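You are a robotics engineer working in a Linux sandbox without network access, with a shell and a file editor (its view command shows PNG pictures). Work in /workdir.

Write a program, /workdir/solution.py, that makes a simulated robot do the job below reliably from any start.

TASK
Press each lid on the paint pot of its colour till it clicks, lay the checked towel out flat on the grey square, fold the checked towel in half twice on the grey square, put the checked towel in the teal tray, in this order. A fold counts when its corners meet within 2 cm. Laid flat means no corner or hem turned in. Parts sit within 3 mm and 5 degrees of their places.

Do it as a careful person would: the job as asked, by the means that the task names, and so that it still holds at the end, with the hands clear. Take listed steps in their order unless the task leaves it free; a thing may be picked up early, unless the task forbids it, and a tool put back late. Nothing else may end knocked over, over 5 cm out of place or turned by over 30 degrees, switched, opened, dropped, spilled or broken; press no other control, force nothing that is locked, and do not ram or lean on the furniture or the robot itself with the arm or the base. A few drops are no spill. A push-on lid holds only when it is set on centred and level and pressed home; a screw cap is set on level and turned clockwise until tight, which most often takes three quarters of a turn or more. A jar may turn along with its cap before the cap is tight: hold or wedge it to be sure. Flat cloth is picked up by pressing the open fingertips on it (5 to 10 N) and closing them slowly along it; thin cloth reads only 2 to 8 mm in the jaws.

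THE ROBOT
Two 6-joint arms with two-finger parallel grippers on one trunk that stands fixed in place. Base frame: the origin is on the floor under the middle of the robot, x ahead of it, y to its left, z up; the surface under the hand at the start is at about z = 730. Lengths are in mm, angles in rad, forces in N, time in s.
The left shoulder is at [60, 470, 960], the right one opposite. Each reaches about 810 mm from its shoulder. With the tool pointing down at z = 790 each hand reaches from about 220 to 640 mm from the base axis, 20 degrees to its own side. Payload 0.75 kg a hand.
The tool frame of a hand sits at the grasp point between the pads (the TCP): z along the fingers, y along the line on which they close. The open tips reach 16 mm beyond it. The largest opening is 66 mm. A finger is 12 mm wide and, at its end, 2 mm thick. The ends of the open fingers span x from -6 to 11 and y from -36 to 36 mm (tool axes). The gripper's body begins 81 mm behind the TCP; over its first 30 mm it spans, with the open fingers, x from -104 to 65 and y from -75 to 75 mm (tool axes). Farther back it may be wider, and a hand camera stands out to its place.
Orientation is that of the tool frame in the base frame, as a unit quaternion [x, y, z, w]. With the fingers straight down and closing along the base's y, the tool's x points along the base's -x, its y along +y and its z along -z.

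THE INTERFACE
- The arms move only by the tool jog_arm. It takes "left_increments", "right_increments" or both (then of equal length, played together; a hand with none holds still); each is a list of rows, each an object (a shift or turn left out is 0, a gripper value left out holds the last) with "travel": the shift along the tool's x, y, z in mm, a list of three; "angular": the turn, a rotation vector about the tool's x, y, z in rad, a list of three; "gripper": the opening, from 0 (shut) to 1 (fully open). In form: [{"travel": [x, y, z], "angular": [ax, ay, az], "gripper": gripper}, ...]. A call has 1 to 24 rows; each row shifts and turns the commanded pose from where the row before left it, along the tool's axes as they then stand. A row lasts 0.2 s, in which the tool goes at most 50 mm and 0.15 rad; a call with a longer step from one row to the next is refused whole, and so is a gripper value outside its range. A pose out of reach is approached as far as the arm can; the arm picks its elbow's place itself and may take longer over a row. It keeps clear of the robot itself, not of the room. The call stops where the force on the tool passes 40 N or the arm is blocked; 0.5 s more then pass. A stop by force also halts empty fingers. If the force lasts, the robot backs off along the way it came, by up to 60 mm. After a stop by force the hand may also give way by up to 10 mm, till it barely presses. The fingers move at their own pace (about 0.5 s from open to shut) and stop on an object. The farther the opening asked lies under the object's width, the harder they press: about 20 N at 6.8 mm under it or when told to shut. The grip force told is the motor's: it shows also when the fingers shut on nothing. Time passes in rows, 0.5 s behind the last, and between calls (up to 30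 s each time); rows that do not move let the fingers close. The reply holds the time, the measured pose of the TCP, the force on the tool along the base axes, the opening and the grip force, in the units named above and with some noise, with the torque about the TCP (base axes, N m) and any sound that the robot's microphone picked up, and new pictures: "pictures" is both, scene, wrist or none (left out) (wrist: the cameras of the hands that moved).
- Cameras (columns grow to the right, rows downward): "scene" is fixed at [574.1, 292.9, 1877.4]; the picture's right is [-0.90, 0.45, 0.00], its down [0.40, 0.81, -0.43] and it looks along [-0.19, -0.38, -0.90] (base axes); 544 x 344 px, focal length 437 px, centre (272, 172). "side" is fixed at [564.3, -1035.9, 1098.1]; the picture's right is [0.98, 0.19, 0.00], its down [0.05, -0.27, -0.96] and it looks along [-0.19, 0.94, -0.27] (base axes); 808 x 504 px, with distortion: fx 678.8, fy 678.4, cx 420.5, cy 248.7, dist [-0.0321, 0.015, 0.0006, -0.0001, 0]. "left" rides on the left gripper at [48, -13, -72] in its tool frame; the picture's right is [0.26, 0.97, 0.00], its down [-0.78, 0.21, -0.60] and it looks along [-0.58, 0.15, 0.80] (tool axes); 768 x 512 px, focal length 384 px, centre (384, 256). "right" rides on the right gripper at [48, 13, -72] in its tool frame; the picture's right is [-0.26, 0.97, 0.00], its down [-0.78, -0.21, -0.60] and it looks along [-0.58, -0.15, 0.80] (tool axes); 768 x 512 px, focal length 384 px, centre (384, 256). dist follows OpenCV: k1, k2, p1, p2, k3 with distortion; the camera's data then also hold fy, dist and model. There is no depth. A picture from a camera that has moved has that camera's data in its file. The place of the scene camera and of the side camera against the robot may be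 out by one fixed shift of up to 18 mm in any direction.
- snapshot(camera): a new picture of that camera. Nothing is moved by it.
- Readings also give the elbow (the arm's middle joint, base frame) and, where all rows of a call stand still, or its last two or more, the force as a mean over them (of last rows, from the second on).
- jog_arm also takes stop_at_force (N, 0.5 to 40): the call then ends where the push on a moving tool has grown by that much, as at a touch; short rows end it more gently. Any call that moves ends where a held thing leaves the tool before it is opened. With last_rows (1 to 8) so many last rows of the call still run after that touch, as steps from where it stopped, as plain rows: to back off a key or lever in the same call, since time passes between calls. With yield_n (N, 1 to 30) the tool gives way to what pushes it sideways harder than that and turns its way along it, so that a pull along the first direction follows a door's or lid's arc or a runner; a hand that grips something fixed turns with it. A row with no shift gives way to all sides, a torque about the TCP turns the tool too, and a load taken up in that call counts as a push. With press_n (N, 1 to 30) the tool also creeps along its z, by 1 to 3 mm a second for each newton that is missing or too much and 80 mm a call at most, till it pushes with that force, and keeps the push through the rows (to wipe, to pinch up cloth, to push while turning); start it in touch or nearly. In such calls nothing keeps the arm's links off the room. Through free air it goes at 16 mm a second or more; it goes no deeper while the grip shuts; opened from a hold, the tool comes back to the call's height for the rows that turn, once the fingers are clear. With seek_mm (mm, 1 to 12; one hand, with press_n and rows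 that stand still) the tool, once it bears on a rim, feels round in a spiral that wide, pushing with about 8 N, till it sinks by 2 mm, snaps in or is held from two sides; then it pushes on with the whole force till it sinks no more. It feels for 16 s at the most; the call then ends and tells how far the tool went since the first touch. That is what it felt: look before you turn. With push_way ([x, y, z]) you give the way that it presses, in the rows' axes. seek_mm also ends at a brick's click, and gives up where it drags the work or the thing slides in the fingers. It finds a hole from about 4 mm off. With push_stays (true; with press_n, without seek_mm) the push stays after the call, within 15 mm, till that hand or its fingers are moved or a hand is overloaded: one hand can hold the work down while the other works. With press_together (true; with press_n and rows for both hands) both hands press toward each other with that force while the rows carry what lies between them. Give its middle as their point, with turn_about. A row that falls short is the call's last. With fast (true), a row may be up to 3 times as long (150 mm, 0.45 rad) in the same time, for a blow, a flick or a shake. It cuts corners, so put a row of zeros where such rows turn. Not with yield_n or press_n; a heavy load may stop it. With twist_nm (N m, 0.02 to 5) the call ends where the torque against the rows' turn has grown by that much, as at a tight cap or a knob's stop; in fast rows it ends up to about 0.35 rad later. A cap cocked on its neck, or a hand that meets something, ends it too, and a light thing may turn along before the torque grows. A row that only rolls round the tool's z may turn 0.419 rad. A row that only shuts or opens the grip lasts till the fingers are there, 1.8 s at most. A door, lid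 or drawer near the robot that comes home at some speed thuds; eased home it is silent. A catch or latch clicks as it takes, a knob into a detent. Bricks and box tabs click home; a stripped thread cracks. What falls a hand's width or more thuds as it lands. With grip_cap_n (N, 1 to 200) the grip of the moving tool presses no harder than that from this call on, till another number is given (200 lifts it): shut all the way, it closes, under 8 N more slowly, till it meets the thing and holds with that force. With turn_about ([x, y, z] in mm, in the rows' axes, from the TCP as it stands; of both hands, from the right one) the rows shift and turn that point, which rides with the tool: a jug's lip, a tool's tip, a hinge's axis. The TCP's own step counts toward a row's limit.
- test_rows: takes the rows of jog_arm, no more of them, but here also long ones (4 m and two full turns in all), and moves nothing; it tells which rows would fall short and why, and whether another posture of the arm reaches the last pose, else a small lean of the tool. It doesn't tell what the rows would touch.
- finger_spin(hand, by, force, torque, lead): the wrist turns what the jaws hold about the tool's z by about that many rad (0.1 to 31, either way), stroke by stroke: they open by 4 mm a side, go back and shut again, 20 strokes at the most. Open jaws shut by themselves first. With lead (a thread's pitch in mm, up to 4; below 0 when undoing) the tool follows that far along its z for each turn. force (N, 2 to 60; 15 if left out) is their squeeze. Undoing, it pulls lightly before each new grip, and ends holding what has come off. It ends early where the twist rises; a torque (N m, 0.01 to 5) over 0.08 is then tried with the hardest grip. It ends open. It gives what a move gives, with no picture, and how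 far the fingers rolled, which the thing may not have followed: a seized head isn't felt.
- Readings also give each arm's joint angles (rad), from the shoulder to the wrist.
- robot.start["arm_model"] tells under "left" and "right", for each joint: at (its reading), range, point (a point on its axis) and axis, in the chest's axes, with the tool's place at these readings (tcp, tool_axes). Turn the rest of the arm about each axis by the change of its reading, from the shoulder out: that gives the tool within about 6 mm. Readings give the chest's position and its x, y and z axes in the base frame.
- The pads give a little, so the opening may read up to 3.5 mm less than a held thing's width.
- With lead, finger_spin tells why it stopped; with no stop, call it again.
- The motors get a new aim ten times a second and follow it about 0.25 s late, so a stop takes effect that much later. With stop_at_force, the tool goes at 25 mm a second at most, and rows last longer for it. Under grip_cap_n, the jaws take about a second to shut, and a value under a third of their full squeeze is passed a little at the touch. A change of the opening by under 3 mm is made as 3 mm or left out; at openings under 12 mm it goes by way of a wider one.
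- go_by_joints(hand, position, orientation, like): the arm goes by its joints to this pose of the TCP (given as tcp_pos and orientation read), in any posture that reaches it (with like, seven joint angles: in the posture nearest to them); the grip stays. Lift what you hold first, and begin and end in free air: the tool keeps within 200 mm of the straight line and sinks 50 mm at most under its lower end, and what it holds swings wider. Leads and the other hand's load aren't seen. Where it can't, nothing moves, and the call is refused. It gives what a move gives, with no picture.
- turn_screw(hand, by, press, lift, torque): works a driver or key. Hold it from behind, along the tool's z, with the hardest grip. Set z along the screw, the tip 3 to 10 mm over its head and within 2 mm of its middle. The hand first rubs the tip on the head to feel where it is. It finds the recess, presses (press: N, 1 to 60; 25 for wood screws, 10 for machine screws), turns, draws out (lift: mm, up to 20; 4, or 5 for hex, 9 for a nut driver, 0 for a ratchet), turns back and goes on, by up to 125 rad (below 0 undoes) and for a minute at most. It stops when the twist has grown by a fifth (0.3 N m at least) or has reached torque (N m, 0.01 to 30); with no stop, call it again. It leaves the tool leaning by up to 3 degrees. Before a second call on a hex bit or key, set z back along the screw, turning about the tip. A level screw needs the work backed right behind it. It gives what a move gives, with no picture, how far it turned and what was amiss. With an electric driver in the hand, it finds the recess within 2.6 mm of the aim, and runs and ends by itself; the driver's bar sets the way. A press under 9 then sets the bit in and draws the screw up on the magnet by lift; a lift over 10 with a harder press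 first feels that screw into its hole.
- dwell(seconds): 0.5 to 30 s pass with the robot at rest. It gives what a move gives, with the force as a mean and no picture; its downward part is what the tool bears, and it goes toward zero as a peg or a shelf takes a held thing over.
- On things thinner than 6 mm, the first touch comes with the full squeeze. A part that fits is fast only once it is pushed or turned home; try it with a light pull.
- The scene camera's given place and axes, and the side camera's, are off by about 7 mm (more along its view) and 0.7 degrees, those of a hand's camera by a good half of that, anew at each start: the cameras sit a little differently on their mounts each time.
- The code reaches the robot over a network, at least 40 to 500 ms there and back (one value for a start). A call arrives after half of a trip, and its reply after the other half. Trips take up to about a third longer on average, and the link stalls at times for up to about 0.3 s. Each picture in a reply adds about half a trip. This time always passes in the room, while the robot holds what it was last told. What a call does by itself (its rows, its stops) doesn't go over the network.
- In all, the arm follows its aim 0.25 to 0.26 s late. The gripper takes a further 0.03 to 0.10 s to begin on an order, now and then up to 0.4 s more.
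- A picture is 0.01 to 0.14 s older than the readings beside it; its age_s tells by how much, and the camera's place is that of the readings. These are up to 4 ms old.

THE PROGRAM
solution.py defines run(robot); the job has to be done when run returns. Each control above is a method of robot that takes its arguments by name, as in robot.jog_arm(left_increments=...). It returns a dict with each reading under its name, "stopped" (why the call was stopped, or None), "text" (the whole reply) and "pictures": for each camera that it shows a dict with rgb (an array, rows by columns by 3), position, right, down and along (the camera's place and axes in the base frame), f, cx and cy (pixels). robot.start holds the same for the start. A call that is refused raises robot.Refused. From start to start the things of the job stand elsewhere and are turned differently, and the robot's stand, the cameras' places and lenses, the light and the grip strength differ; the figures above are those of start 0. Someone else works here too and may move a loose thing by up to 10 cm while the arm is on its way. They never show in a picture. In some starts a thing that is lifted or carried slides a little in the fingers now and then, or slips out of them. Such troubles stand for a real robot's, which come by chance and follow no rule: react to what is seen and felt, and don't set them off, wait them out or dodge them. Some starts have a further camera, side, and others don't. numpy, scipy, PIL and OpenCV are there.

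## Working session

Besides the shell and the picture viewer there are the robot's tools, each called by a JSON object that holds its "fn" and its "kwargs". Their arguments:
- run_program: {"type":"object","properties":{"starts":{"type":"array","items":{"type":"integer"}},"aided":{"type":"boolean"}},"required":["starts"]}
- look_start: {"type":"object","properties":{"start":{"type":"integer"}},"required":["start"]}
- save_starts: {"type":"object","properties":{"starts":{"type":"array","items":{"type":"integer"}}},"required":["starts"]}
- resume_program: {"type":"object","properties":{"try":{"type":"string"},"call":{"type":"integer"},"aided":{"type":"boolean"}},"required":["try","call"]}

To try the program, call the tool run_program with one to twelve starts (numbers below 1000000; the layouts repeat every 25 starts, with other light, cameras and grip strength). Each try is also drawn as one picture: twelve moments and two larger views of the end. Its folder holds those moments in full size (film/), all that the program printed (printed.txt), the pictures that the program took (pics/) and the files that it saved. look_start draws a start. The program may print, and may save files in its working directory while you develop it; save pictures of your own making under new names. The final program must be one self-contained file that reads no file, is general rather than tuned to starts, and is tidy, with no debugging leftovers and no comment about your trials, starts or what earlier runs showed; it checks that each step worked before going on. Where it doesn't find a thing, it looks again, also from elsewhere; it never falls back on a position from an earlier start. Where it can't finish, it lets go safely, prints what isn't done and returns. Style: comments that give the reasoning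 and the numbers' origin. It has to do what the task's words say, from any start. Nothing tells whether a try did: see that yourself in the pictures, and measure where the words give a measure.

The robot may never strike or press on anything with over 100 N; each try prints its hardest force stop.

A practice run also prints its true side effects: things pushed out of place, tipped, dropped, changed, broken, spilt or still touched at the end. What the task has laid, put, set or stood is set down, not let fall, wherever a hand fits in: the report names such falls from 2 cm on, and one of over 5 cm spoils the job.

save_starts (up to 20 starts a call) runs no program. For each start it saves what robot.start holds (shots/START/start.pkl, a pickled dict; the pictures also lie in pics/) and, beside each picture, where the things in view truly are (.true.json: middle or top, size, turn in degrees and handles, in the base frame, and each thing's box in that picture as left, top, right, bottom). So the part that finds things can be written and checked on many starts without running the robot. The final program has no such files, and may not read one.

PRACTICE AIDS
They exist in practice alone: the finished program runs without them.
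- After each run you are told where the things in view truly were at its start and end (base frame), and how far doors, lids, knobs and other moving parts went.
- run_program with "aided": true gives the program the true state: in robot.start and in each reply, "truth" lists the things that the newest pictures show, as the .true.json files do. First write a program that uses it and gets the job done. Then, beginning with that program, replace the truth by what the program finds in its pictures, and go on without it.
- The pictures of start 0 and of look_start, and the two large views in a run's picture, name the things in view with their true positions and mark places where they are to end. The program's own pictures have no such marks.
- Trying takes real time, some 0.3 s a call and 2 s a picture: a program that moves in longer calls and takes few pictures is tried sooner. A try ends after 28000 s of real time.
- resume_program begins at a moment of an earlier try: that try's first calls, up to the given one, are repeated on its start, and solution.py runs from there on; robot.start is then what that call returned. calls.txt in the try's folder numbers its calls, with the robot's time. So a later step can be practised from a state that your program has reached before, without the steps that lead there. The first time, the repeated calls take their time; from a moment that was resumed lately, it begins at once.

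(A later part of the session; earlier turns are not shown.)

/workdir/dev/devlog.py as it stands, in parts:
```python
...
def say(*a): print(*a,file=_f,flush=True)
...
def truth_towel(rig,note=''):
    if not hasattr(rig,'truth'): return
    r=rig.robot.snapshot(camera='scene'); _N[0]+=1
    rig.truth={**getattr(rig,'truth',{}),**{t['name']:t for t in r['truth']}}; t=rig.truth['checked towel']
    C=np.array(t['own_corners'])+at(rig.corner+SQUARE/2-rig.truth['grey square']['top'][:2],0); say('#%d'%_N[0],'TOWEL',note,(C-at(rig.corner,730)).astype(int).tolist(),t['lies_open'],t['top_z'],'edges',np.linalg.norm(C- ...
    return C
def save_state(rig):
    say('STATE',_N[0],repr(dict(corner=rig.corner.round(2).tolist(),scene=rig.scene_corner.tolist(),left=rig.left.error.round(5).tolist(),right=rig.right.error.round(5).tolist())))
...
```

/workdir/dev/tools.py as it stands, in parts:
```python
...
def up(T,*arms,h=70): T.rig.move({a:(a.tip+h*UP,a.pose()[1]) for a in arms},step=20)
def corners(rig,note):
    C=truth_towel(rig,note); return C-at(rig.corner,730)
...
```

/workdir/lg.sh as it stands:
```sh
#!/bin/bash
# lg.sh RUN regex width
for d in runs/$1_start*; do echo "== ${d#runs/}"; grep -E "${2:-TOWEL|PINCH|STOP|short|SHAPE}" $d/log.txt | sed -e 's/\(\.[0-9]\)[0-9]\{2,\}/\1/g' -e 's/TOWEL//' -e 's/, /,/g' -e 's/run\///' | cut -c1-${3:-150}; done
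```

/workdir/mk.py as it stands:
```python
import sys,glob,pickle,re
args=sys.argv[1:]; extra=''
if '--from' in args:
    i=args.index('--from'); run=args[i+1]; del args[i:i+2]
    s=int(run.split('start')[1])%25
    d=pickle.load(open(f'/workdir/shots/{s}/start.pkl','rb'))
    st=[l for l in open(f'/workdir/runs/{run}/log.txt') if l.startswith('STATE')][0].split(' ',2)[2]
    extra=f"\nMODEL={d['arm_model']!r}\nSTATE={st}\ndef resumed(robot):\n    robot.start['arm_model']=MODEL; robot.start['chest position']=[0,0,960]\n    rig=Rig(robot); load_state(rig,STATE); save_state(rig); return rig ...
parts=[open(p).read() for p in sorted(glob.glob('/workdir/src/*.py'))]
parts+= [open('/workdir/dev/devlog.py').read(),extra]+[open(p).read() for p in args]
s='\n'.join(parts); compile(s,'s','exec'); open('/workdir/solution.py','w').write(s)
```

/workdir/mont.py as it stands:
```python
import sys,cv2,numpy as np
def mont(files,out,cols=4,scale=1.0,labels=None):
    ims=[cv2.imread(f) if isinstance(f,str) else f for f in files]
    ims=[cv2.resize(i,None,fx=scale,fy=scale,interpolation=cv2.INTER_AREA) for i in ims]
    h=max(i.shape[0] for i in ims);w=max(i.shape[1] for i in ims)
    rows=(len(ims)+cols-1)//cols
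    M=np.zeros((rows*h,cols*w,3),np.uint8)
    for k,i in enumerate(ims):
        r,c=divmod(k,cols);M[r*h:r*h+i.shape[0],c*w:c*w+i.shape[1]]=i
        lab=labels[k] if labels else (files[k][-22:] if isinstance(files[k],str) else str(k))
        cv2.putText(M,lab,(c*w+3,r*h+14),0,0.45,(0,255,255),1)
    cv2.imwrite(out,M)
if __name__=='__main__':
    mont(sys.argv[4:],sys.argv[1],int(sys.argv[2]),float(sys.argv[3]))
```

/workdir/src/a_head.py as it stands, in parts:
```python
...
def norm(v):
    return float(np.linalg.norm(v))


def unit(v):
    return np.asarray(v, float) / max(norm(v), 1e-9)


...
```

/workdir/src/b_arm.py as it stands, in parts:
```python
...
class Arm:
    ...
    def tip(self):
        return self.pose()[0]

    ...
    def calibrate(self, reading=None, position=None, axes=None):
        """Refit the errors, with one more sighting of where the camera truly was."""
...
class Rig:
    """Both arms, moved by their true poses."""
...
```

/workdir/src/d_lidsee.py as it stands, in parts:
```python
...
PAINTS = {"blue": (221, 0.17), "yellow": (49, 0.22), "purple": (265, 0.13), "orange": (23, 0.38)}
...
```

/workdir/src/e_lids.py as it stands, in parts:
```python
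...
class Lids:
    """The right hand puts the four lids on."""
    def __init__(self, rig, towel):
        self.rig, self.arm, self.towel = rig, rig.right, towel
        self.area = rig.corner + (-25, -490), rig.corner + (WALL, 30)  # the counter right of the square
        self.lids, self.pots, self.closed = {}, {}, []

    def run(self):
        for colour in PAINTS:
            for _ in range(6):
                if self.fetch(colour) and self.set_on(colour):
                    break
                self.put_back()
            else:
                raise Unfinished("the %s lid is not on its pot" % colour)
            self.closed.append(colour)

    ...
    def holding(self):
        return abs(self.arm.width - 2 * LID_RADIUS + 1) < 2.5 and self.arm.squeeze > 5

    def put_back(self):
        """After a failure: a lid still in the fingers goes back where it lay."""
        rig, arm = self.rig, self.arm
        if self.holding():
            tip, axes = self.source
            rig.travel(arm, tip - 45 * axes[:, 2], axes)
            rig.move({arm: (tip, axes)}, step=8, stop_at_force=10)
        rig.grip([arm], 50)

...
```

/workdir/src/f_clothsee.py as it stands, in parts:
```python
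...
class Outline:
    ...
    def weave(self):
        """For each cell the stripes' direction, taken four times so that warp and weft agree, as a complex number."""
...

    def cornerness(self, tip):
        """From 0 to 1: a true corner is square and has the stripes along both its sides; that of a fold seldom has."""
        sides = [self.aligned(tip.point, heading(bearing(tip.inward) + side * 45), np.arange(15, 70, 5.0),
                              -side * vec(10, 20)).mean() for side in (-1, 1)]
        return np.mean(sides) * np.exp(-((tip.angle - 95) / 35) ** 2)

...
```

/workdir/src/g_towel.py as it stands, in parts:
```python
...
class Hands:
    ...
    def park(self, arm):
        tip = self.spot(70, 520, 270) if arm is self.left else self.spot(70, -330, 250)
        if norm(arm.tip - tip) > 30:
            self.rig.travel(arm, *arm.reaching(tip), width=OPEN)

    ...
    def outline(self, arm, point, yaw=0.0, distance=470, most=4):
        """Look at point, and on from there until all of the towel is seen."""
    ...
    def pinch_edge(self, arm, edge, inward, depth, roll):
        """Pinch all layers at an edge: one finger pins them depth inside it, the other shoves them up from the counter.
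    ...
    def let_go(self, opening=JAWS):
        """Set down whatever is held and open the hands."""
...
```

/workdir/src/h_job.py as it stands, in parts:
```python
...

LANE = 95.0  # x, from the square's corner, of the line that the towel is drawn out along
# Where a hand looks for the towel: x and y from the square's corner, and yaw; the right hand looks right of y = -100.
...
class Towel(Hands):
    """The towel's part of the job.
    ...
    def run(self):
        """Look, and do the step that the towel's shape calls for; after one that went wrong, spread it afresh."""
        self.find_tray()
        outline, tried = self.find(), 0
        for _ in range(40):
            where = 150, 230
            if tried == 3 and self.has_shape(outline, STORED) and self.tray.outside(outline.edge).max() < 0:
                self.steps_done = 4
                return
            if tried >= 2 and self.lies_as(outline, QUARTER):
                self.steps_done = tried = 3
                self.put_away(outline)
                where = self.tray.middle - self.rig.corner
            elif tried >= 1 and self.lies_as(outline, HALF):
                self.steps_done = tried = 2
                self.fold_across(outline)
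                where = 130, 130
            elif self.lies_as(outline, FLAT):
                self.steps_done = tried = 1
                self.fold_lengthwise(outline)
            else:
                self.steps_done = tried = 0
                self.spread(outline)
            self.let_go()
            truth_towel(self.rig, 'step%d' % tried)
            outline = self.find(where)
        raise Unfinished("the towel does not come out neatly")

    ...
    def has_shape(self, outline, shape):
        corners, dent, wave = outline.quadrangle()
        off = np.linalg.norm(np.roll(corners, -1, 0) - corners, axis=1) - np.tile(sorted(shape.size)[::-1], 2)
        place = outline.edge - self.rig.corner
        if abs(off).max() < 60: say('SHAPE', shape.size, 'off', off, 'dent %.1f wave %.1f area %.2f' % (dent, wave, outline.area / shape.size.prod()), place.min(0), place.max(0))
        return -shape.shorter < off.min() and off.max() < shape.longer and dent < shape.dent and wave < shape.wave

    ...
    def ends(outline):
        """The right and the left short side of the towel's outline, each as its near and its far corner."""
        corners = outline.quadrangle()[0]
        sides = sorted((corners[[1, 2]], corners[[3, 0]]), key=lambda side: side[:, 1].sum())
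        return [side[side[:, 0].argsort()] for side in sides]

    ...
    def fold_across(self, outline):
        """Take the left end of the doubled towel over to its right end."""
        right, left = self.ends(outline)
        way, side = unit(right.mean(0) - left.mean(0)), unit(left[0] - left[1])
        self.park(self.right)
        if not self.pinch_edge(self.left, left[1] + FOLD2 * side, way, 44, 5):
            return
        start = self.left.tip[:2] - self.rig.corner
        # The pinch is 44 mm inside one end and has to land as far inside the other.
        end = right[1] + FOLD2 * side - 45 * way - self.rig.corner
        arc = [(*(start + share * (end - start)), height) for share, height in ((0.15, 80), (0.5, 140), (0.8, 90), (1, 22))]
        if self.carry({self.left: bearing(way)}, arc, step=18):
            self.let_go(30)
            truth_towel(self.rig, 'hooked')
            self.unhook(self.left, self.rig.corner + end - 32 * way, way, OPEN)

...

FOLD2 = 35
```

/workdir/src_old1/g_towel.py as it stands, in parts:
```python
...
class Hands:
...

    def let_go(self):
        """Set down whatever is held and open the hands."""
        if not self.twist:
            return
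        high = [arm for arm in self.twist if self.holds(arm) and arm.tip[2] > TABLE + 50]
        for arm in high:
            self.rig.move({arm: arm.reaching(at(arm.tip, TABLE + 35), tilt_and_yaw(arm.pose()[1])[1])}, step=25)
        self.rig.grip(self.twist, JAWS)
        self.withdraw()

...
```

```bash
cd /workdir; for r in 067 068; do ./lg.sh $r 'VARI|PAIRS|PINCH|STOP|short|SHAPE|TOWEL|pinch_edge/press' | sed 's/edges.*//'; done; python3 mont.py tmp/m.png 3 0.7 runs/06[78]*/o*.png
```

```text
== 067_start3
VARIANT 1
SHAPE [137.5 395. ] off [2.  0.8 5.2 0.5] dent 8.0 wave 2.4 area 1.02 [85.6 11.5] [228.5 413.5]
#11 fold_across/pinch_edge/press l t=483/34 [408.8 390.9 730.5] roll -4.6 lean 5 F [-8  4 19] w 20.5 4.2 
PINCH left [188.8 366.5] twist 90 3.0 25.1
#19  hooked [[215,14,3],[214,13,4],[198,7,13],[200,42,31]] 0.27 771.0 
#26  fold2 [[224,19,3],[222,17,4],[194,-1,9],[210,39,20]] 0.27 772.0 
PAIRS fold2 [3,45,29,34,37,29]
SHAPE [137.5 197.5] off [-0.1  1.8 18.1  5. ] dent 12.6 wave 11.1 area 1.07 [92.  -1.3] [239. 220.]
#42 <genexpr>/pinch_edge/press r t=536/174 [423.8  38.8 735.3] roll 7.5 lean 26 F [-1 -4  7] w 23.5 1.1 
PINCH right [197.9  18.9] twist -91 5.1 10.9
#44  pinched3 [[209,16,31],[209,15,26],[175,-8,22],[193,18,35]] 0.23 773.0 
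#52  released [[440,-255,14],[440,-257,15],[442,-201,30],[427,-231,26]] 0.24 793.0 
#60  tray [[439,-257,10],[440,-263,10],[444,-206,10],[426,-233,18]] 0.25 772.0 
PAIRS tray [6,33,28,57,51,34]
SHAPE [137.5 197.5] off [ -6.2 -18.    7.6  17.9] dent 15.5 wave 12.2 area 1.01 [ 326.  -264.4] [489.5 -45.5]
SHAPE rim -11.0
== 068_start3
VARIANT 2
SHAPE [137.5 395. ] off [2.  0.2 5.1 0.8] dent 8.2 wave 2.6 area 1.02 [86.  11.5] [228.5 413.5]
#11 fold_across/pinch_edge/press l t=484/33 [390.1 386.9 730.9] roll -5.0 lean 5 F [-4  3 14] w 16.2 2.5 
PINCH left [167.8 365.3] twist 90 2.4 16.6
#19  hooked [[216,14,1],[214,13,2],[203,5,14],[197,21,11]] 0.26 774.0 
#26  fold2 [[223,18,1],[221,16,2],[210,8,15],[207,25,11]] 0.27 769.0 
PAIRS fold2 [3,17,20,18,21,18]
SHAPE [137.5 197.5] off [-0.7  2.8  8.1  1.6] dent 10.9 wave 8.6 area 1.04 [90.5  7. ] [237.5 215.5]
#42 <genexpr>/pinch_edge/press r t=536/167 [423.9  33.2 735.5] roll 7.5 lean 26 F [-1 -2  6] w 18.6 1.9 
PINCH right [199.1  13.2] twist -91 6.5 10.0
#44  pinched3 [[210,-6,11],[211,6,33],[207,10,32],[205,12,48]] 0.25 778.0 
#52  released [[452,-249,10],[449,-246,14],[442,-243,19],[439,-238,37]] 0.26 770.0 
#60  tray [[456,-251,5],[454,-249,7],[442,-256,6],[441,-244,17]] 0.27 760.0 
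PAIRS tray [3,16,20,13,14,17]
SHAPE [137.5 197.5] off [-3.  -1.9  4.9  2.6] dent 10.0 wave 6.9 area 1.02 [ 320.  -258.5] [471.2 -56. ]
SHAPE rim -23.0
```

View /workdir/tmp/m.png

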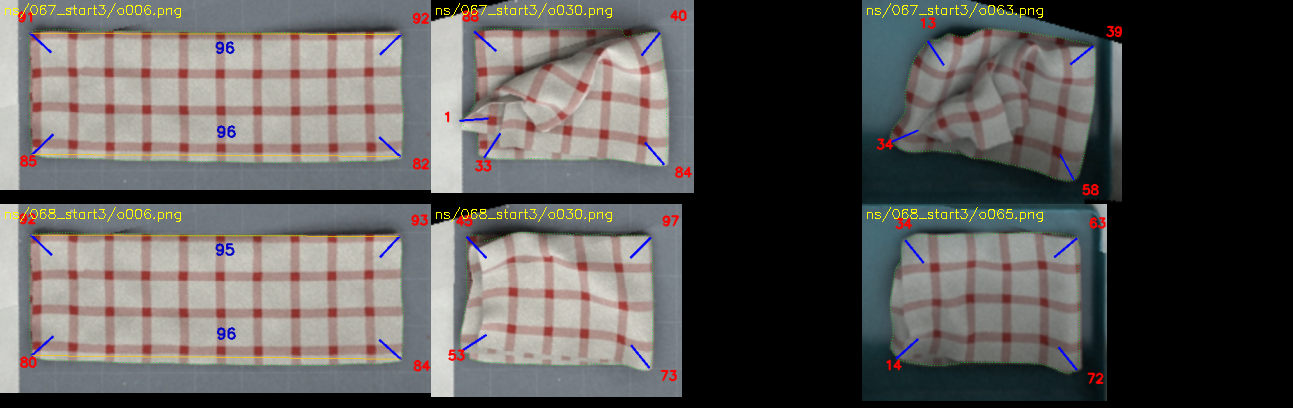

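```bash
cd /workdir && cat > ed.py <<'E'
def sub(path,a,b):
    path='/workdir/'+path; s=open(path).read(); assert s.count(a)==1,(path,a,s.count(a)); open(path,'w').write(s.replace(a,b))
E
python3 - <<'E'
from ed import sub
f='src/h_job.py'
sub(f,'''        """Take the left end of the doubled towel over to its right end."""
        right, left = self.ends(outline)
        way, side = unit(right.mean(0) - left.mean(0)), unit(left[0] - left[1])
        self.park(self.right)
        if not self.pinch_edge(self.left, left[1] + FOLD2 * side, way, 44, 5):
            return
        start = self.left.tip[:2] - self.rig.corner
        # The pinch is 44 mm inside one end and has to land as far inside the other.
        end = right[1] + FOLD2 * side - 45 * way - self.rig.corner
''','''        """Take the left end of the doubled towel over to its right end; held off its middle, it would roll up."""
        right, left = (side.mean(0) for side in self.ends(outline))
        way = unit(right - left)
        self.park(self.right)
        if not self.pinch_edge(self.left, left - (5, 0), way, 44, 5):  # the soft arm creeps outward as it presses
            return
        start = self.left.tip[:2] - self.rig.corner
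        end = start + (norm(right - left) - 2 * 46) * way  # as far inside the one end as the pinch was inside the other
''')
sub(f,'''
FOLD2 = 35

''','''
''')
sub(f,'''        if abs(off).max() < 60: say('SHAPE', shape.size, 'off', off, 'dent %.1f wave %.1f area %.2f' % (dent, wave, outline.area / shape.size.prod()), place.min(0), place.max(0))
''','''        square = outline.squareness(unit(corners[1] - corners[0]))
        if abs(off).max() < 60: say('SHAPE', shape.size, 'off', off, 'dent %.1f wave %.1f area %.2f sq %.2f' % (dent, wave, outline.area / shape.size.prod(), square), place.min(0), place.max(0))
''')
sub('src/f_clothsee.py','''    def cornerness(self, tip):''','''    def squareness(self, way):
        """The share of the towel whose stripes run along and across way, to within 15 degrees."""
        return np.mean((self.weave[self.mask] * complex(*way) ** -4).real > 0.5)

    def cornerness(self, tip):''')
f='src/e_lids.py'
sub(f,"                self.put_back()\n","                self.let_go()\n")
sub(f,"def put_back(self):","def let_go(self):")
sub(f,"        self.lids, self.pots, self.closed = {}, {}, []\n","        self.lids, self.pots, self.closed = {}, {}, []\n        self.source = None  # the hand's pose where it took the lid that it holds\n")
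sub(f,"        if self.holding():\n            tip, axes = self.source","        if self.source is not None and self.holding():\n            tip, axes = self.source")
E
cat > src/i_main.py <<'E'

# ---------------------------------------------------------------- the job

TOWEL_STEPS = ["lay the towel flat", "fold it in half", "fold it again", "put it in the tray"]


def run(robot):
    rig = Rig(robot)
    towel, lids = Towel(rig), None
    try:
        calibrate(rig)
        save_state(rig)
        lids = Lids(rig, towel)
        lids.run()
        say('LIDS DONE')
        towel.run()
        print("Done: the lids are on, and the towel lies folded in the tray.")
    except (Unfinished, robot.Refused) as reason:
        say('UNFINISHED', reason)
        steps = ["press on the %s lid" % colour for colour in PAINTS if lids is None or colour not in lids.closed]
        print("Stopped, since %s. Not done: %s." % (reason, "; ".join(steps + TOWEL_STEPS[towel.steps_done:])))
    if lids is not None:
        towel.let_go()
        lids.let_go()
        for arm in (rig.left, rig.right):
            towel.park(arm)
E
python3 - <<'E'
from ed import sub
f='src/h_job.py'
sub(f,'''                self.steps_done = tried = 3
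''','''                self.steps_done = tried = 3
''')
sub(f,"        for _ in range(40):","        for _ in range(ROUNDS):")
sub(f,"LANE = 95.0 ","ROUNDS = 11\nLANE = 95.0 ")
sub('dev/devlog.py',"    return C\ndef save_state","    if note[:4]=='step' and note!='step0': say('PAIRS',note,[int(norm(C[a]-C[b])) for a,b in((0,1),(3,2),(0,3),(1,2),(0,2),(1,3))])\n    return C\ndef save_state")
E
python3 mk.py
```

```text
(no output)
```

{"fn": "run_program", "kwargs": {"starts": [0,1,2,4,7,8,12,17,19,22,23,24], "aided": true}}

```text
start 0: the program ran to its end; ended at 467 s after 179 calls; force stops 0; side effects: none; picture: runs/069_start0/film.png
truly, at the start (base frame, mm): four-pot paint set middle [411.0, -517.0, 750.0], turned -90.0 degrees; blue paint lid middle [272.0, -402.0, 735.0], turned -98.0 degrees; yellow paint lid middle [425.0, -298.0, 735.0], turned 15.0 degrees; purple paint lid middle [397.0, -446.0, 735.0], turned -85.0 degrees; orange paint lid middle [451.0, -447.0, 735.0], turned 83.0 degrees; checked towel middle [320.0, -221.0, 747.0], its own corners [[232.0, -80.0, 749.0], [248.0, -161.0, 731.0], [428.0, -328.0, 731.0], [377.0, -182.0, 746.0]], 28% lying open; grey square top [430.0, 195.0, 730.0], turned -90.0 degrees; towel tray top [572.0, -260.0, 734.0], turned -90.0 degrees; teal tray middle [572.0, -260.0, 742.0], turned -90.0 degrees
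truly, at the end (base frame, mm): four-pot paint set middle [411.0, -517.0, 750.0], turned -90.0 degrees; blue paint lid middle [191.0, -447.0, 735.0], turned -97.0 degrees; yellow paint lid middle [425.0, -298.0, 735.0], turned 15.0 degrees; purple paint lid middle [397.0, -446.0, 735.0], turned -85.0 degrees; orange paint lid middle [451.0, -447.0, 735.0], turned 83.0 degrees; checked towel middle [320.0, -221.0, 747.0], its own corners [[232.0, -80.0, 749.0], [248.0, -161.0, 731.0], [428.0, -328.0, 731.0], [377.0, -182.0, 746.0]], 28% lying open; grey square top [430.0, 195.0, 730.0], turned -90.0 degrees; towel tray top [572.0, -260.0, 734.0], turned -90.0 degrees; yellow t-shirt middle [397.0, 599.0, 782.0], its own corners (two of the hem, then the upper outer ends) [[494.0, 630.0, 779.0], [491.0, 566.0, 785.0], [425.0, 544.0, 780.0], [418.0, 655.0, 780.0]], the middle of its top edge [496.0, 600.0, 777.0], 27% lying open; folded yellow t-shirt middle [415.0, 593.0, 760.0], turned -89.0 degrees; folded yellow t-shirt middle [410.0, 597.0, 740.0], turned -91.0 degrees; teal tray middle [572.0, -260.0, 742.0], turned -90.0 degrees
Stopped, since the blue lid is not on its pot. Not done: press on the blue lid; press on the yellow lid; press on the purple lid; press on the orange lid; lay the towel flat; fold it in half; fold it again; put it in the tray.

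start 1: the program ran to its end; ended at 609 s after 261 calls; force stops 0; side effects: none; picture: runs/069_start1/film.png
truly, at the start (base frame, mm): four-pot paint set middle [391.0, -479.0, 750.0], turned -90.0 degrees; blue paint lid middle [469.0, -233.0, 735.0], turned 13.0 degrees; yellow paint lid middle [595.0, -445.0, 735.0], turned 146.0 degrees; purple paint lid middle [307.0, -344.0, 735.0], turned -155.0 degrees; orange paint lid middle [468.0, -413.0, 735.0], turned -115.0 degrees; checked towel middle [331.0, -221.0, 753.0], its own corners [[260.0, -90.0, 731.0], [276.0, -141.0, 735.0], [401.0, -334.0, 735.0], [346.0, -191.0, 767.0]], 23% lying open; grey square top [480.0, 195.0, 730.0], turned -90.0 degrees; towel tray top [622.0, -260.0, 734.0], turned -90.0 degrees; teal tray middle [622.0, -260.0, 742.0], turned -90.0 degrees
truly, at the end (base frame, mm): four-pot paint set middle [391.0, -479.0, 750.0], turned -90.0 degrees; blue paint lid middle [478.0, -238.0, 735.0], turned 17.0 degrees; yellow paint lid middle [595.0, -445.0, 735.0], turned 146.0 degrees; purple paint lid middle [307.0, -344.0, 735.0], turned -155.0 degrees; orange paint lid middle [468.0, -413.0, 735.0], turned -115.0 degrees; checked towel middle [331.0, -221.0, 753.0], its own corners [[260.0, -90.0, 731.0], [276.0, -141.0, 735.0], [401.0, -334.0, 735.0], [346.0, -191.0, 767.0]], 23% lying open; grey square top [480.0, 195.0, 730.0], turned -90.0 degrees; towel tray top [622.0, -260.0, 734.0], turned -90.0 degrees; yellow t-shirt middle [447.0, 599.0, 782.0], its own corners (two of the hem, then the upper outer ends) [[544.0, 630.0, 779.0], [541.0, 566.0, 785.0], [475.0, 544.0, 780.0], [468.0, 655.0, 780.0]], the middle of its top edge [546.0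, 600.0, 777.0], 27% lying open; folded yellow t-shirt middle [465.0, 593.0, 760.0], turned -89.0 degrees; folded yellow t-shirt middle [460.0, 597.0, 740.0], turned -91.0 degrees; teal tray middle [622.0, -260.0, 742.0], turned -90.0 degrees
Stopped, since the blue lid is not on its pot. Not done: press on the blue lid; press on the yellow lid; press on the purple lid; press on the orange lid; lay the towel flat; fold it in half; fold it again; put it in the tray.

start 2: the program ran to its end; ended at 333 s after 149 calls; force stops 0; side effects: lid blue on the floor; picture: runs/069_start2/film.png
truly, at the start (base frame, mm): four-pot paint set middle [375.0, -524.0, 750.0], turned -86.0 degrees; blue paint lid middle [330.0, -379.0, 735.0], turned -172.0 degrees; yellow paint lid middle [613.0, -474.0, 735.0], turned -150.0 degrees; purple paint lid middle [273.0, -434.0, 735.0], turned 169.0 degrees; orange paint lid middle [445.0, -455.0, 735.0], turned 79.0 degrees; checked towel middle [399.0, -216.0, 749.0], its own corners [[352.0, -99.0, 731.0], [325.0, -182.0, 731.0], [498.0, -315.0, 735.0], [427.0, -222.0, 786.0]], 24% lying open; grey square top [480.0, 195.0, 730.0], turned -90.0 degrees; towel tray top [588.0, -212.0, 734.0], turned -77.0 degrees; teal tray middle [588.0, -212.0, 742.0], turned -77.0 degrees
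truly, at the end (base frame, mm): four-pot paint set middle [375.0, -524.0, 750.0], turned -86.0 degrees; blue paint lid middle [677.0, -1032.0, 5.0], turned -83.0 degrees; yellow paint lid middle [613.0, -474.0, 735.0], turned -150.0 degrees; purple paint lid middle [273.0, -434.0, 735.0], turned 169.0 degrees; orange paint lid middle [445.0, -455.0, 735.0], turned 79.0 degrees; checked towel middle [359.0, 311.0, 740.0], its own corners [[285.0, 461.0, 767.0], [324.0, 398.0, 731.0], [345.0, 79.0, 735.0], [385.0, 282.0, 731.0]], 43% lying open; grey square top [480.0, 195.0, 730.0], turned -90.0 degrees; towel tray top [588.0, -212.0, 734.0], turned -77.0 degrees; yellow t-shirt middle [447.0, 599.0, 782.0], its own corners (two of the hem, then the upper outer ends) [[544.0, 630.0, 779.0], [541.0, 565.0, 785.0], [475.0, 543.0, 780.0], [469.0, 655.0, 780.0]], the middle of its top edge [546.0, 600.0, 777.0], 27% lying open; folded yellow t-shirt middle [465.0, 593.0, 760.0], turned -89.0 degrees; folded yellow t-shirt middle [460.0, 597.0, 740.0], turned -91.0 degrees; teal tray middle [588.0, -212.0, 742.0], turned -77.0 degrees
Stopped, since the blue lid is not on its pot. Not done: press on the blue lid; press on the yellow lid; press on the purple lid; press on the orange lid; lay the towel flat; fold it in half; fold it again; put it in the tray.

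start 4: the program ran to its end; ended at 550 s after 247 calls; force stops 0; side effects: none; picture: runs/069_start4/film.png
truly, at the start (base frame, mm): four-pot paint set middle [383.0, -519.0, 750.0], turned -84.0 degrees; blue paint lid middle [462.0, -337.0, 735.0], turned 142.0 degrees; yellow paint lid middle [435.0, -428.0, 735.0], turned -171.0 degrees; purple paint lid middle [248.0, -439.0, 735.0], turned 178.0 degrees; orange paint lid middle [561.0, -512.0, 735.0], turned 64.0 degrees; checked towel middle [346.0, -223.0, 750.0], its own corners [[291.0, -82.0, 750.0], [272.0, -174.0, 731.0], [423.0, -314.0, 733.0], [373.0, -207.0, 780.0]], 23% lying open; grey square top [480.0, 195.0, 730.0], turned -90.0 degrees; towel tray top [618.0, -293.0, 734.0], turned -90.0 degrees
truly, at the end (base frame, mm): four-pot paint set middle [383.0, -519.0, 750.0], turned -84.0 degrees; blue paint lid middle [465.0, -342.0, 735.0], turned 142.0 degrees; yellow paint lid middle [435.0, -428.0, 735.0], turned -171.0 degrees; purple paint lid middle [248.0, -439.0, 735.0], turned 178.0 degrees; orange paint lid middle [561.0, -512.0, 735.0], turned 64.0 degrees; checked towel middle [346.0, -223.0, 750.0], its own corners [[291.0, -82.0, 750.0], [272.0, -174.0, 731.0], [423.0, -314.0, 733.0], [373.0, -207.0, 780.0]], 23% lying open; grey square top [480.0, 195.0, 730.0], turned -90.0 degrees; towel tray top [618.0, -293.0, 734.0], turned -90.0 degrees; yellow t-shirt middle [447.0, 599.0, 782.0], its own corners (two of the hem, then the upper outer ends) [[544.0, 630.0, 779.0], [541.0, 565.0, 785.0], [475.0, 543.0, 780.0], [469.0, 655.0, 780.0]], the middle of its top edge [546.0, 600.0, 777.0], 27% lying open; folded yellow t-shirt middle [465.0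, 593.0, 760.0], turned -89.0 degrees; folded yellow t-shirt middle [460.0, 597.0, 740.0], turned -91.0 degrees; teal tray middle [618.0, -293.0, 742.0], turned -90.0 degrees
Stopped, since the blue lid is not on its pot. Not done: press on the blue lid; press on the yellow lid; press on the purple lid; press on the orange lid; lay the towel flat; fold it in half; fold it again; put it in the tray.

start 7: the program ran to its end; ended at 519 s after 226 calls; force stops 0; side effects: none; picture: runs/069_start7/film.png
truly, at the start (base frame, mm): four-pot paint set middle [353.0, -509.0, 750.0], turned 84.0 degrees; blue paint lid middle [451.0, -340.0, 735.0], turned -171.0 degrees; yellow paint lid middle [591.0, -421.0, 735.0], turned -179.0 degrees; purple paint lid middle [278.0, -368.0, 735.0], turned -104.0 degrees; orange paint lid middle [537.0, -446.0, 735.0], turned -166.0 degrees; checked towel middle [414.0, -204.0, 753.0], its own corners [[381.0, -91.0, 735.0], [340.0, -146.0, 731.0], [488.0, -338.0, 746.0], [411.0, -164.0, 755.0]], 21% lying open; grey square top [480.0, 195.0, 730.0], turned -90.0 degrees; towel tray top [604.0, -170.0, 734.0], turned -86.0 degrees; teal tray middle [604.0, -170.0, 742.0], turned -86.0 degrees
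truly, at the end (base frame, mm): four-pot paint set middle [353.0, -509.0, 750.0], turned 84.0 degrees; blue paint lid middle [242.0, -426.0, 735.0], turned -63.0 degrees; yellow paint lid middle [591.0, -421.0, 735.0], turned -179.0 degrees; purple paint lid middle [278.0, -368.0, 735.0], turned -104.0 degrees; orange paint lid middle [537.0, -446.0, 735.0], turned -166.0 degrees; checked towel middle [345.0, 334.0, 743.0], its own corners [[290.0, 453.0, 735.0], [276.0, 413.0, 737.0], [305.0, 124.0, 733.0], [339.0, 296.0, 731.0]], 36% lying open; grey square top [480.0, 195.0, 730.0], turned -90.0 degrees; towel tray top [604.0, -170.0, 734.0], turned -86.0 degrees; yellow t-shirt middle [447.0, 599.0, 782.0], its own corners (two of the hem, then the upper outer ends) [[544.0, 630.0, 779.0], [541.0, 565.0, 785.0], [475.0, 543.0, 780.0], [469.0, 655.0, 780.0]], the middle of its top edge [546.0, 600.0, 777.0], 27% lying open; folded yellow t-shirt middle [465.0, 593.0, 760.0], turned -89.0 degrees; folded yellow t-shirt middle [460.0, 597.0, 740.0], turned -91.0 degrees
truly, parts that move: second window handle turns from 0 (shut) to 90 (open) degrees: 0 at the start, 0 to 0 on the way, 0 at the end
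Stopped, since the blue lid is not on its pot. Not done: press on the blue lid; press on the yellow lid; press on the purple lid; press on the orange lid; lay the towel flat; fold it in half; fold it again; put it in the tray.

start 8: the program ran to its end; ended at 645 s after 259 calls; force stops 0; side effects: none; picture: runs/069_start8/film.png
truly, at the start (base frame, mm): four-pot paint set middle [544.0, -447.0, 750.0], turned -88.0 degrees; blue paint lid middle [339.0, -495.0, 735.0], turned 86.0 degrees; yellow paint lid middle [502.0, -310.0, 735.0], turned 79.0 degrees; purple paint lid middle [357.0, -427.0, 735.0], turned -39.0 degrees; orange paint lid middle [508.0, -376.0, 735.0], turned 50.0 degrees; checked towel middle [386.0, -189.0, 748.0], its own corners [[302.0, -46.0, 733.0], [334.0, -117.0, 731.0], [462.0, -287.0, 731.0], [511.0, -155.0, 735.0]], 31% lying open; grey square top [530.0, 245.0, 730.0], turned -90.0 degrees; towel tray top [669.0, -220.0, 734.0], turned -91.0 degrees
truly, at the end (base frame, mm): four-pot paint set middle [544.0, -447.0, 750.0], turned -88.0 degrees; blue paint lid middle [353.0, -506.0, 735.0], turned 96.0 degrees; yellow paint lid middle [502.0, -310.0, 735.0], turned 79.0 degrees; purple paint lid middle [357.0, -427.0, 735.0], turned -39.0 degrees; orange paint lid middle [508.0, -376.0, 735.0], turned 50.0 degrees; checked towel middle [386.0, -189.0, 748.0], its own corners [[302.0, -46.0, 733.0], [334.0, -117.0, 731.0], [462.0, -287.0, 731.0], [511.0, -155.0, 735.0]], 31% lying open; grey square top [530.0, 245.0, 730.0], turned -90.0 degrees; towel tray top [669.0, -220.0, 734.0], turned -91.0 degrees; yellow t-shirt middle [497.0, 649.0, 782.0], its own corners (two of the hem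, then the upper outer ends) [[594.0, 680.0, 779.0], [591.0, 616.0, 785.0], [525.0, 594.0, 780.0], [518.0, 705.0, 780.0]], the middle of its top edge [596.0, 650.0, 777.0], 27% lying open; folded yellow t-shirt middle [515.0, 643.0, 760.0], turned -89.0 degrees; folded yellow t-shirt middle [510.0, 647.0, 740.0], turned -91.0 degrees; teal tray middle [669.0, -220.0, 742.0], turned -91.0 degrees
Stopped, since the blue lid is not on its pot. Not done: press on the blue lid; press on the yellow lid; press on the purple lid; press on the orange lid; lay the towel flat; fold it in half; fold it again; put it in the tray.

start 12: the program ran to its end; ended at 631 s after 242 calls; force stops 0; side effects: none; picture: runs/069_start12/film.png
truly, at the start (base frame, mm): four-pot paint set middle [407.0, -412.0, 750.0], turned -93.0 degrees; blue paint lid middle [276.0, -254.0, 735.0], turned -167.0 degrees; yellow paint lid middle [587.0, -374.0, 735.0], turned 3.0 degrees; purple paint lid middle [265.0, -330.0, 735.0], turned -83.0 degrees; orange paint lid middle [390.0, -330.0, 735.0], turned 174.0 degrees; checked towel middle [397.0, -138.0, 749.0], its own corners [[312.0, -3.0, 731.0], [325.0, -77.0, 731.0], [477.0, -234.0, 766.0], [524.0, -145.0, 735.0]], 26% lying open; grey square top [480.0, 295.0, 730.0], turned -90.0 degrees; towel tray top [600.0, -104.0, 734.0], turned -93.0 degrees; teal tray middle [600.0, -104.0, 742.0], turned -93.0 degrees
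truly, at the end (base frame, mm): four-pot paint set middle [407.0, -412.0, 750.0], turned -93.0 degrees; blue paint lid middle [285.0, -253.0, 735.0], turned -170.0 degrees; yellow paint lid middle [587.0, -374.0, 735.0], turned 3.0 degrees; purple paint lid middle [265.0, -330.0, 735.0], turned -83.0 degrees; orange paint lid middle [390.0, -330.0, 735.0], turned 174.0 degrees; checked towel middle [397.0, -138.0, 749.0], its own corners [[312.0, -3.0, 731.0], [325.0, -77.0, 731.0], [477.0, -234.0, 766.0], [524.0, -145.0, 735.0]], 26% lying open; grey square top [480.0, 295.0, 730.0], turned -90.0 degrees; towel tray top [600.0, -104.0, 734.0], turned -93.0 degrees; yellow t-shirt middle [447.0, 699.0, 782.0], its own corners (two of the hem, then the upper outer ends) [[544.0, 730.0, 779.0], [541.0, 666.0, 785.0], [475.0, 644.0, 780.0], [468.0, 755.0, 780.0]], the middle of its top edge [546.0, 700.0, 777.0], 27% lying open; folded yellow t-shirt middle [465.0, 693.0, 760.0], turned -89.0 degrees; folded yellow t-shirt middle [460.0, 697.0, 740.0], turned -91.0 degrees; teal tray middle [600.0, -104.0, 742.0], turned -93.0 degrees
Stopped, since the blue lid is not on its pot. Not done: press on the blue lid; press on the yellow lid; press on the purple lid; press on the orange lid; lay the towel flat; fold it in half; fold it again; put it in the tray.

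start 17: the program ran to its end; ended at 555 s after 235 calls; force stops 0; side effects: none; picture: runs/069_start17/film.png
truly, at the start (base frame, mm): four-pot paint set middle [442.0, -465.0, 750.0], turned -89.0 degrees; blue paint lid middle [400.0, -359.0, 735.0], turned -155.0 degrees; yellow paint lid middle [497.0, -361.0, 735.0], turned -157.0 degrees; purple paint lid middle [627.0, -438.0, 735.0], turned -14.0 degrees; orange paint lid middle [515.0, -291.0, 735.0], turned 179.0 degrees; checked towel middle [466.0, -189.0, 752.0], its own corners [[375.0, -65.0, 742.0], [398.0, -132.0, 731.0], [563.0, -302.0, 757.0], [577.0, -128.0, 746.0]], 29% lying open; grey square top [530.0, 245.0, 730.0], turned -90.0 degrees; towel tray top [667.0, -243.0, 734.0], turned -89.0 degrees
truly, at the end (base frame, mm): four-pot paint set middle [442.0, -465.0, 750.0], turned -89.0 degrees; blue paint lid middle [414.0, -354.0, 735.0], turned -150.0 degrees; yellow paint lid middle [497.0, -361.0, 735.0], turned -157.0 degrees; purple paint lid middle [627.0, -438.0, 735.0], turned -14.0 degrees; orange paint lid middle [515.0, -291.0, 735.0], turned 179.0 degrees; checked towel middle [466.0, -189.0, 752.0], its own corners [[375.0, -65.0, 742.0], [398.0, -132.0, 731.0], [563.0, -302.0, 757.0], [577.0, -128.0, 746.0]], 29% lying open; grey square top [530.0, 245.0, 730.0], turned -90.0 degrees; towel tray top [667.0, -243.0, 734.0], turned -89.0 degrees; yellow t-shirt middle [497.0, 649.0, 782.0], its own corners (two of the hem, then the upper outer ends) [[594.0, 680.0, 779.0], [591.0, 616.0, 785.0], [525.0, 594.0, 780.0], [518.0, 705.0, 780.0]], the middle of its top edge [596.0, 650.0, 777.0], 27% lying open; folded yellow t-shirt middle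 [515.0, 643.0, 760.0], turned -89.0 degrees; folded yellow t-shirt middle [510.0, 647.0, 740.0], turned -91.0 degrees; teal tray middle [667.0, -243.0, 742.0], turned -89.0 degrees
Stopped, since the blue lid is not on its pot. Not done: press on the blue lid; press on the yellow lid; press on the purple lid; press on the orange lid; lay the towel flat; fold it in half; fold it again; put it in the tray.

start 19: the program ran to its end; ended at 555 s after 231 calls; force stops 0; side effects: none; picture: runs/069_start19/film.png
truly, at the start (base frame, mm): four-pot paint set middle [422.0, -415.0, 750.0], turned 97.0 degrees; blue paint lid middle [265.0, -396.0, 735.0], turned -23.0 degrees; yellow paint lid middle [500.0, -303.0, 735.0], turned 83.0 degrees; purple paint lid middle [277.0, -300.0, 735.0], turned 163.0 degrees; orange paint lid middle [336.0, -336.0, 735.0], turned 75.0 degrees; checked towel middle [338.0, -115.0, 749.0], its own corners [[246.0, 4.0, 735.0], [278.0, -72.0, 731.0], [422.0, -219.0, 731.0], [455.0, -75.0, 734.0]], 27% lying open; grey square top [480.0, 295.0, 730.0], turned -90.0 degrees; towel tray top [588.0, -90.0, 734.0], turned -94.0 degrees; teal tray middle [588.0, -90.0, 742.0], turned -94.0 degrees
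truly, at the end (base frame, mm): four-pot paint set middle [422.0, -415.0, 750.0], turned 97.0 degrees; blue paint lid middle [475.0, -370.0, 742.0], turned -169.0 degrees; yellow paint lid middle [500.0, -303.0, 735.0], turned 83.0 degrees; purple paint lid middle [277.0, -300.0, 735.0], turned 163.0 degrees; orange paint lid middle [336.0, -336.0, 735.0], turned 75.0 degrees; checked towel middle [338.0, -115.0, 749.0], its own corners [[246.0, 4.0, 735.0], [278.0, -72.0, 731.0], [422.0, -219.0, 731.0], [455.0, -75.0, 734.0]], 27% lying open; grey square top [480.0, 295.0, 730.0], turned -90.0 degrees; towel tray top [588.0, -90.0, 734.0], turned -94.0 degrees; yellow t-shirt middle [447.0, 699.0, 782.0], its own corners (two of the hem, then the upper outer ends) [[544.0, 730.0, 779.0], [541.0, 666.0, 785.0], [475.0, 644.0, 780.0], [468.0, 755.0, 780.0]], the middle of its top edge [546.0, 700.0, 777.0], 27% lying open; folded yellow t-shirt middle [465.0, 693.0, 760.0], turned -89.0 degrees; folded yellow t-shirt middle [460.0, 697.0, 740.0], turned -91.0 degrees
Stopped, since the blue lid is not on its pot. Not done: press on the blue lid; press on the yellow lid; press on the purple lid; press on the orange lid; lay the towel flat; fold it in half; fold it again; put it in the tray.

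start 22: the program ran to its end; ended at 609 s after 251 calls; force stops 0; side effects: none; picture: runs/069_start22/film.png
truly, at the start (base frame, mm): four-pot paint set middle [389.0, -471.0, 750.0], turned -89.0 degrees; blue paint lid middle [304.0, -369.0, 735.0], turned -173.0 degrees; yellow paint lid middle [634.0, -333.0, 735.0], turned -114.0 degrees; purple paint lid middle [311.0, -286.0, 735.0], turned -163.0 degrees; orange paint lid middle [378.0, -358.0, 735.0], turned 171.0 degrees; checked towel middle [405.0, -182.0, 752.0], its own corners [[318.0, -55.0, 734.0], [343.0, -118.0, 731.0], [462.0, -284.0, 731.0], [407.0, -197.0, 786.0]], 23% lying open; grey square top [480.0, 245.0, 730.0], turned -90.0 degrees; towel tray top [568.0, -135.0, 734.0], turned -83.0 degrees; teal tray middle [568.0, -135.0, 742.0], turned -83.0 degrees
truly, at the end (base frame, mm): four-pot paint set middle [389.0, -471.0, 750.0], turned -89.0 degrees; blue paint lid middle [372.0, -398.0, 735.0], turned -157.0 degrees; yellow paint lid middle [634.0, -333.0, 735.0], turned -114.0 degrees; purple paint lid middle [311.0, -286.0, 735.0], turned -163.0 degrees; orange paint lid middle [378.0, -358.0, 735.0], turned 171.0 degrees; checked towel middle [405.0, -182.0, 752.0], its own corners [[318.0, -55.0, 734.0], [343.0, -118.0, 731.0], [462.0, -284.0, 731.0], [407.0, -197.0, 786.0]], 23% lying open; grey square top [480.0, 245.0, 730.0], turned -90.0 degrees; towel tray top [568.0, -135.0, 734.0], turned -83.0 degrees; yellow t-shirt middle [447.0, 649.0, 782.0], its own corners (two of the hem, then the upper outer ends) [[544.0, 680.0, 779.0], [541.0, 616.0, 785.0], [475.0, 594.0, 780.0], [468.0, 705.0, 780.0]], the middle of its top edge [546.0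, 650.0, 777.0], 27% lying open; folded yellow t-shirt middle [465.0, 643.0, 760.0], turned -89.0 degrees; folded yellow t-shirt middle [460.0, 647.0, 740.0], turned -91.0 degrees; teal tray middle [568.0, -135.0, 742.0], turned -83.0 degrees
Stopped, since the blue lid is not on its pot. Not done: press on the blue lid; press on the yellow lid; press on the purple lid; press on the orange lid; lay the towel flat; fold it in half; fold it again; put it in the tray.

start 23: the program ran to its end; ended at 639 s after 235 calls; force stops 0; side effects: none; picture: runs/069_start23/film.png
truly, at the start (base frame, mm): four-pot paint set middle [387.0, -367.0, 750.0], turned -105.0 degrees; blue paint lid middle [331.0, -265.0, 735.0], turned -172.0 degrees; yellow paint lid middle [540.0, -304.0, 735.0], turned 102.0 degrees; purple paint lid middle [342.0, -174.0, 735.0], turned 37.0 degrees; orange paint lid middle [596.0, -364.0, 735.0], turned 131.0 degrees; checked towel middle [367.0, -84.0, 749.0], its own corners [[272.0, 28.0, 731.0], [284.0, -21.0, 731.0], [474.0, -173.0, 731.0], [376.0, -51.0, 770.0]], 24% lying open; grey square top [530.0, 345.0, 730.0], turned -90.0 degrees; towel tray top [624.0, -70.0, 734.0], turned -79.0 degrees; teal tray middle [624.0, -70.0, 742.0], turned -79.0 degrees
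truly, at the end (base frame, mm): four-pot paint set middle [387.0, -367.0, 750.0], turned -105.0 degrees; blue paint lid middle [342.0, -261.0, 735.0], turned -172.0 degrees; yellow paint lid middle [540.0, -304.0, 735.0], turned 102.0 degrees; purple paint lid middle [342.0, -174.0, 735.0], turned 37.0 degrees; orange paint lid middle [596.0, -364.0, 735.0], turned 131.0 degrees; checked towel middle [367.0, -84.0, 749.0], its own corners [[272.0, 28.0, 731.0], [284.0, -21.0, 731.0], [474.0, -173.0, 731.0], [376.0, -51.0, 770.0]], 24% lying open; grey square top [530.0, 345.0, 730.0], turned -90.0 degrees; towel tray top [624.0, -70.0, 734.0], turned -79.0 degrees; yellow t-shirt middle [497.0, 749.0, 782.0], its own corners (two of the hem, then the upper outer ends) [[594.0, 780.0, 779.0], [591.0, 715.0, 785.0], [525.0, 693.0, 780.0], [519.0, 805.0, 780.0]], the middle of its top edge [596.0, 750.0, 777.0], 27% lying open; folded yellow t-shirt middle [515.0, 743.0, 760.0], turned -89.0 degrees; folded yellow t-shirt middle [510.0, 747.0, 740.0], turned -91.0 degrees; teal tray middle [624.0, -70.0, 742.0], turned -79.0 degrees
Stopped, since the blue lid is not on its pot. Not done: press on the blue lid; press on the yellow lid; press on the purple lid; press on the orange lid; lay the towel flat; fold it in half; fold it again; put it in the tray.

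start 24: the program ran to its end; ended at 629 s after 237 calls; force stops 0; side effects: none; picture: runs/069_start24/film.png
truly, at the start (base frame, mm): four-pot paint set middle [503.0, -464.0, 750.0], turned -87.0 degrees; blue paint lid middle [405.0, -380.0, 735.0], turned 53.0 degrees; yellow paint lid middle [680.0, -406.0, 735.0], turned 15.0 degrees; purple paint lid middle [300.0, -290.0, 735.0], turned -74.0 degrees; orange paint lid middle [266.0, -386.0, 735.0], turned 135.0 degrees; checked towel middle [311.0, -143.0, 748.0], its own corners [[212.0, -44.0, 731.0], [255.0, -104.0, 731.0], [420.0, -222.0, 731.0], [313.0, -104.0, 741.0]], 22% lying open; grey square top [480.0, 245.0, 730.0], turned -90.0 degrees; towel tray top [569.0, -151.0, 734.0], turned -90.0 degrees; teal tray middle [569.0, -151.0, 742.0], turned -90.0 degrees
truly, at the end (base frame, mm): four-pot paint set middle [503.0, -464.0, 750.0], turned -87.0 degrees; blue paint lid middle [411.0, -380.0, 735.0], turned 52.0 degrees; yellow paint lid middle [680.0, -406.0, 735.0], turned 15.0 degrees; purple paint lid middle [300.0, -290.0, 735.0], turned -74.0 degrees; orange paint lid middle [266.0, -386.0, 735.0], turned 135.0 degrees; checked towel middle [311.0, -143.0, 748.0], its own corners [[212.0, -44.0, 731.0], [255.0, -104.0, 731.0], [420.0, -222.0, 731.0], [313.0, -104.0, 741.0]], 22% lying open; grey square top [480.0, 245.0, 730.0], turned -90.0 degrees; towel tray top [569.0, -151.0, 734.0], turned -90.0 degrees; yellow t-shirt middle [447.0, 649.0, 782.0], its own corners (two of the hem, then the upper outer ends) [[544.0, 680.0, 779.0], [541.0, 616.0, 785.0], [475.0, 594.0, 780.0], [468.0, 705.0, 780.0]], the middle of its top edge [546.0, 650.0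, 777.0], 27% lying open; folded yellow t-shirt middle [465.0, 643.0, 760.0], turned -89.0 degrees; folded yellow t-shirt middle [460.0, 647.0, 740.0], turned -91.0 degrees; teal tray middle [569.0, -151.0, 742.0], turned -90.0 degrees
Stopped, since the blue lid is not on its pot. Not done: press on the blue lid; press on the yellow lid; press on the purple lid; press on the orange lid; lay the towel flat; fold it in half; fold it again; put it in the tray.
```

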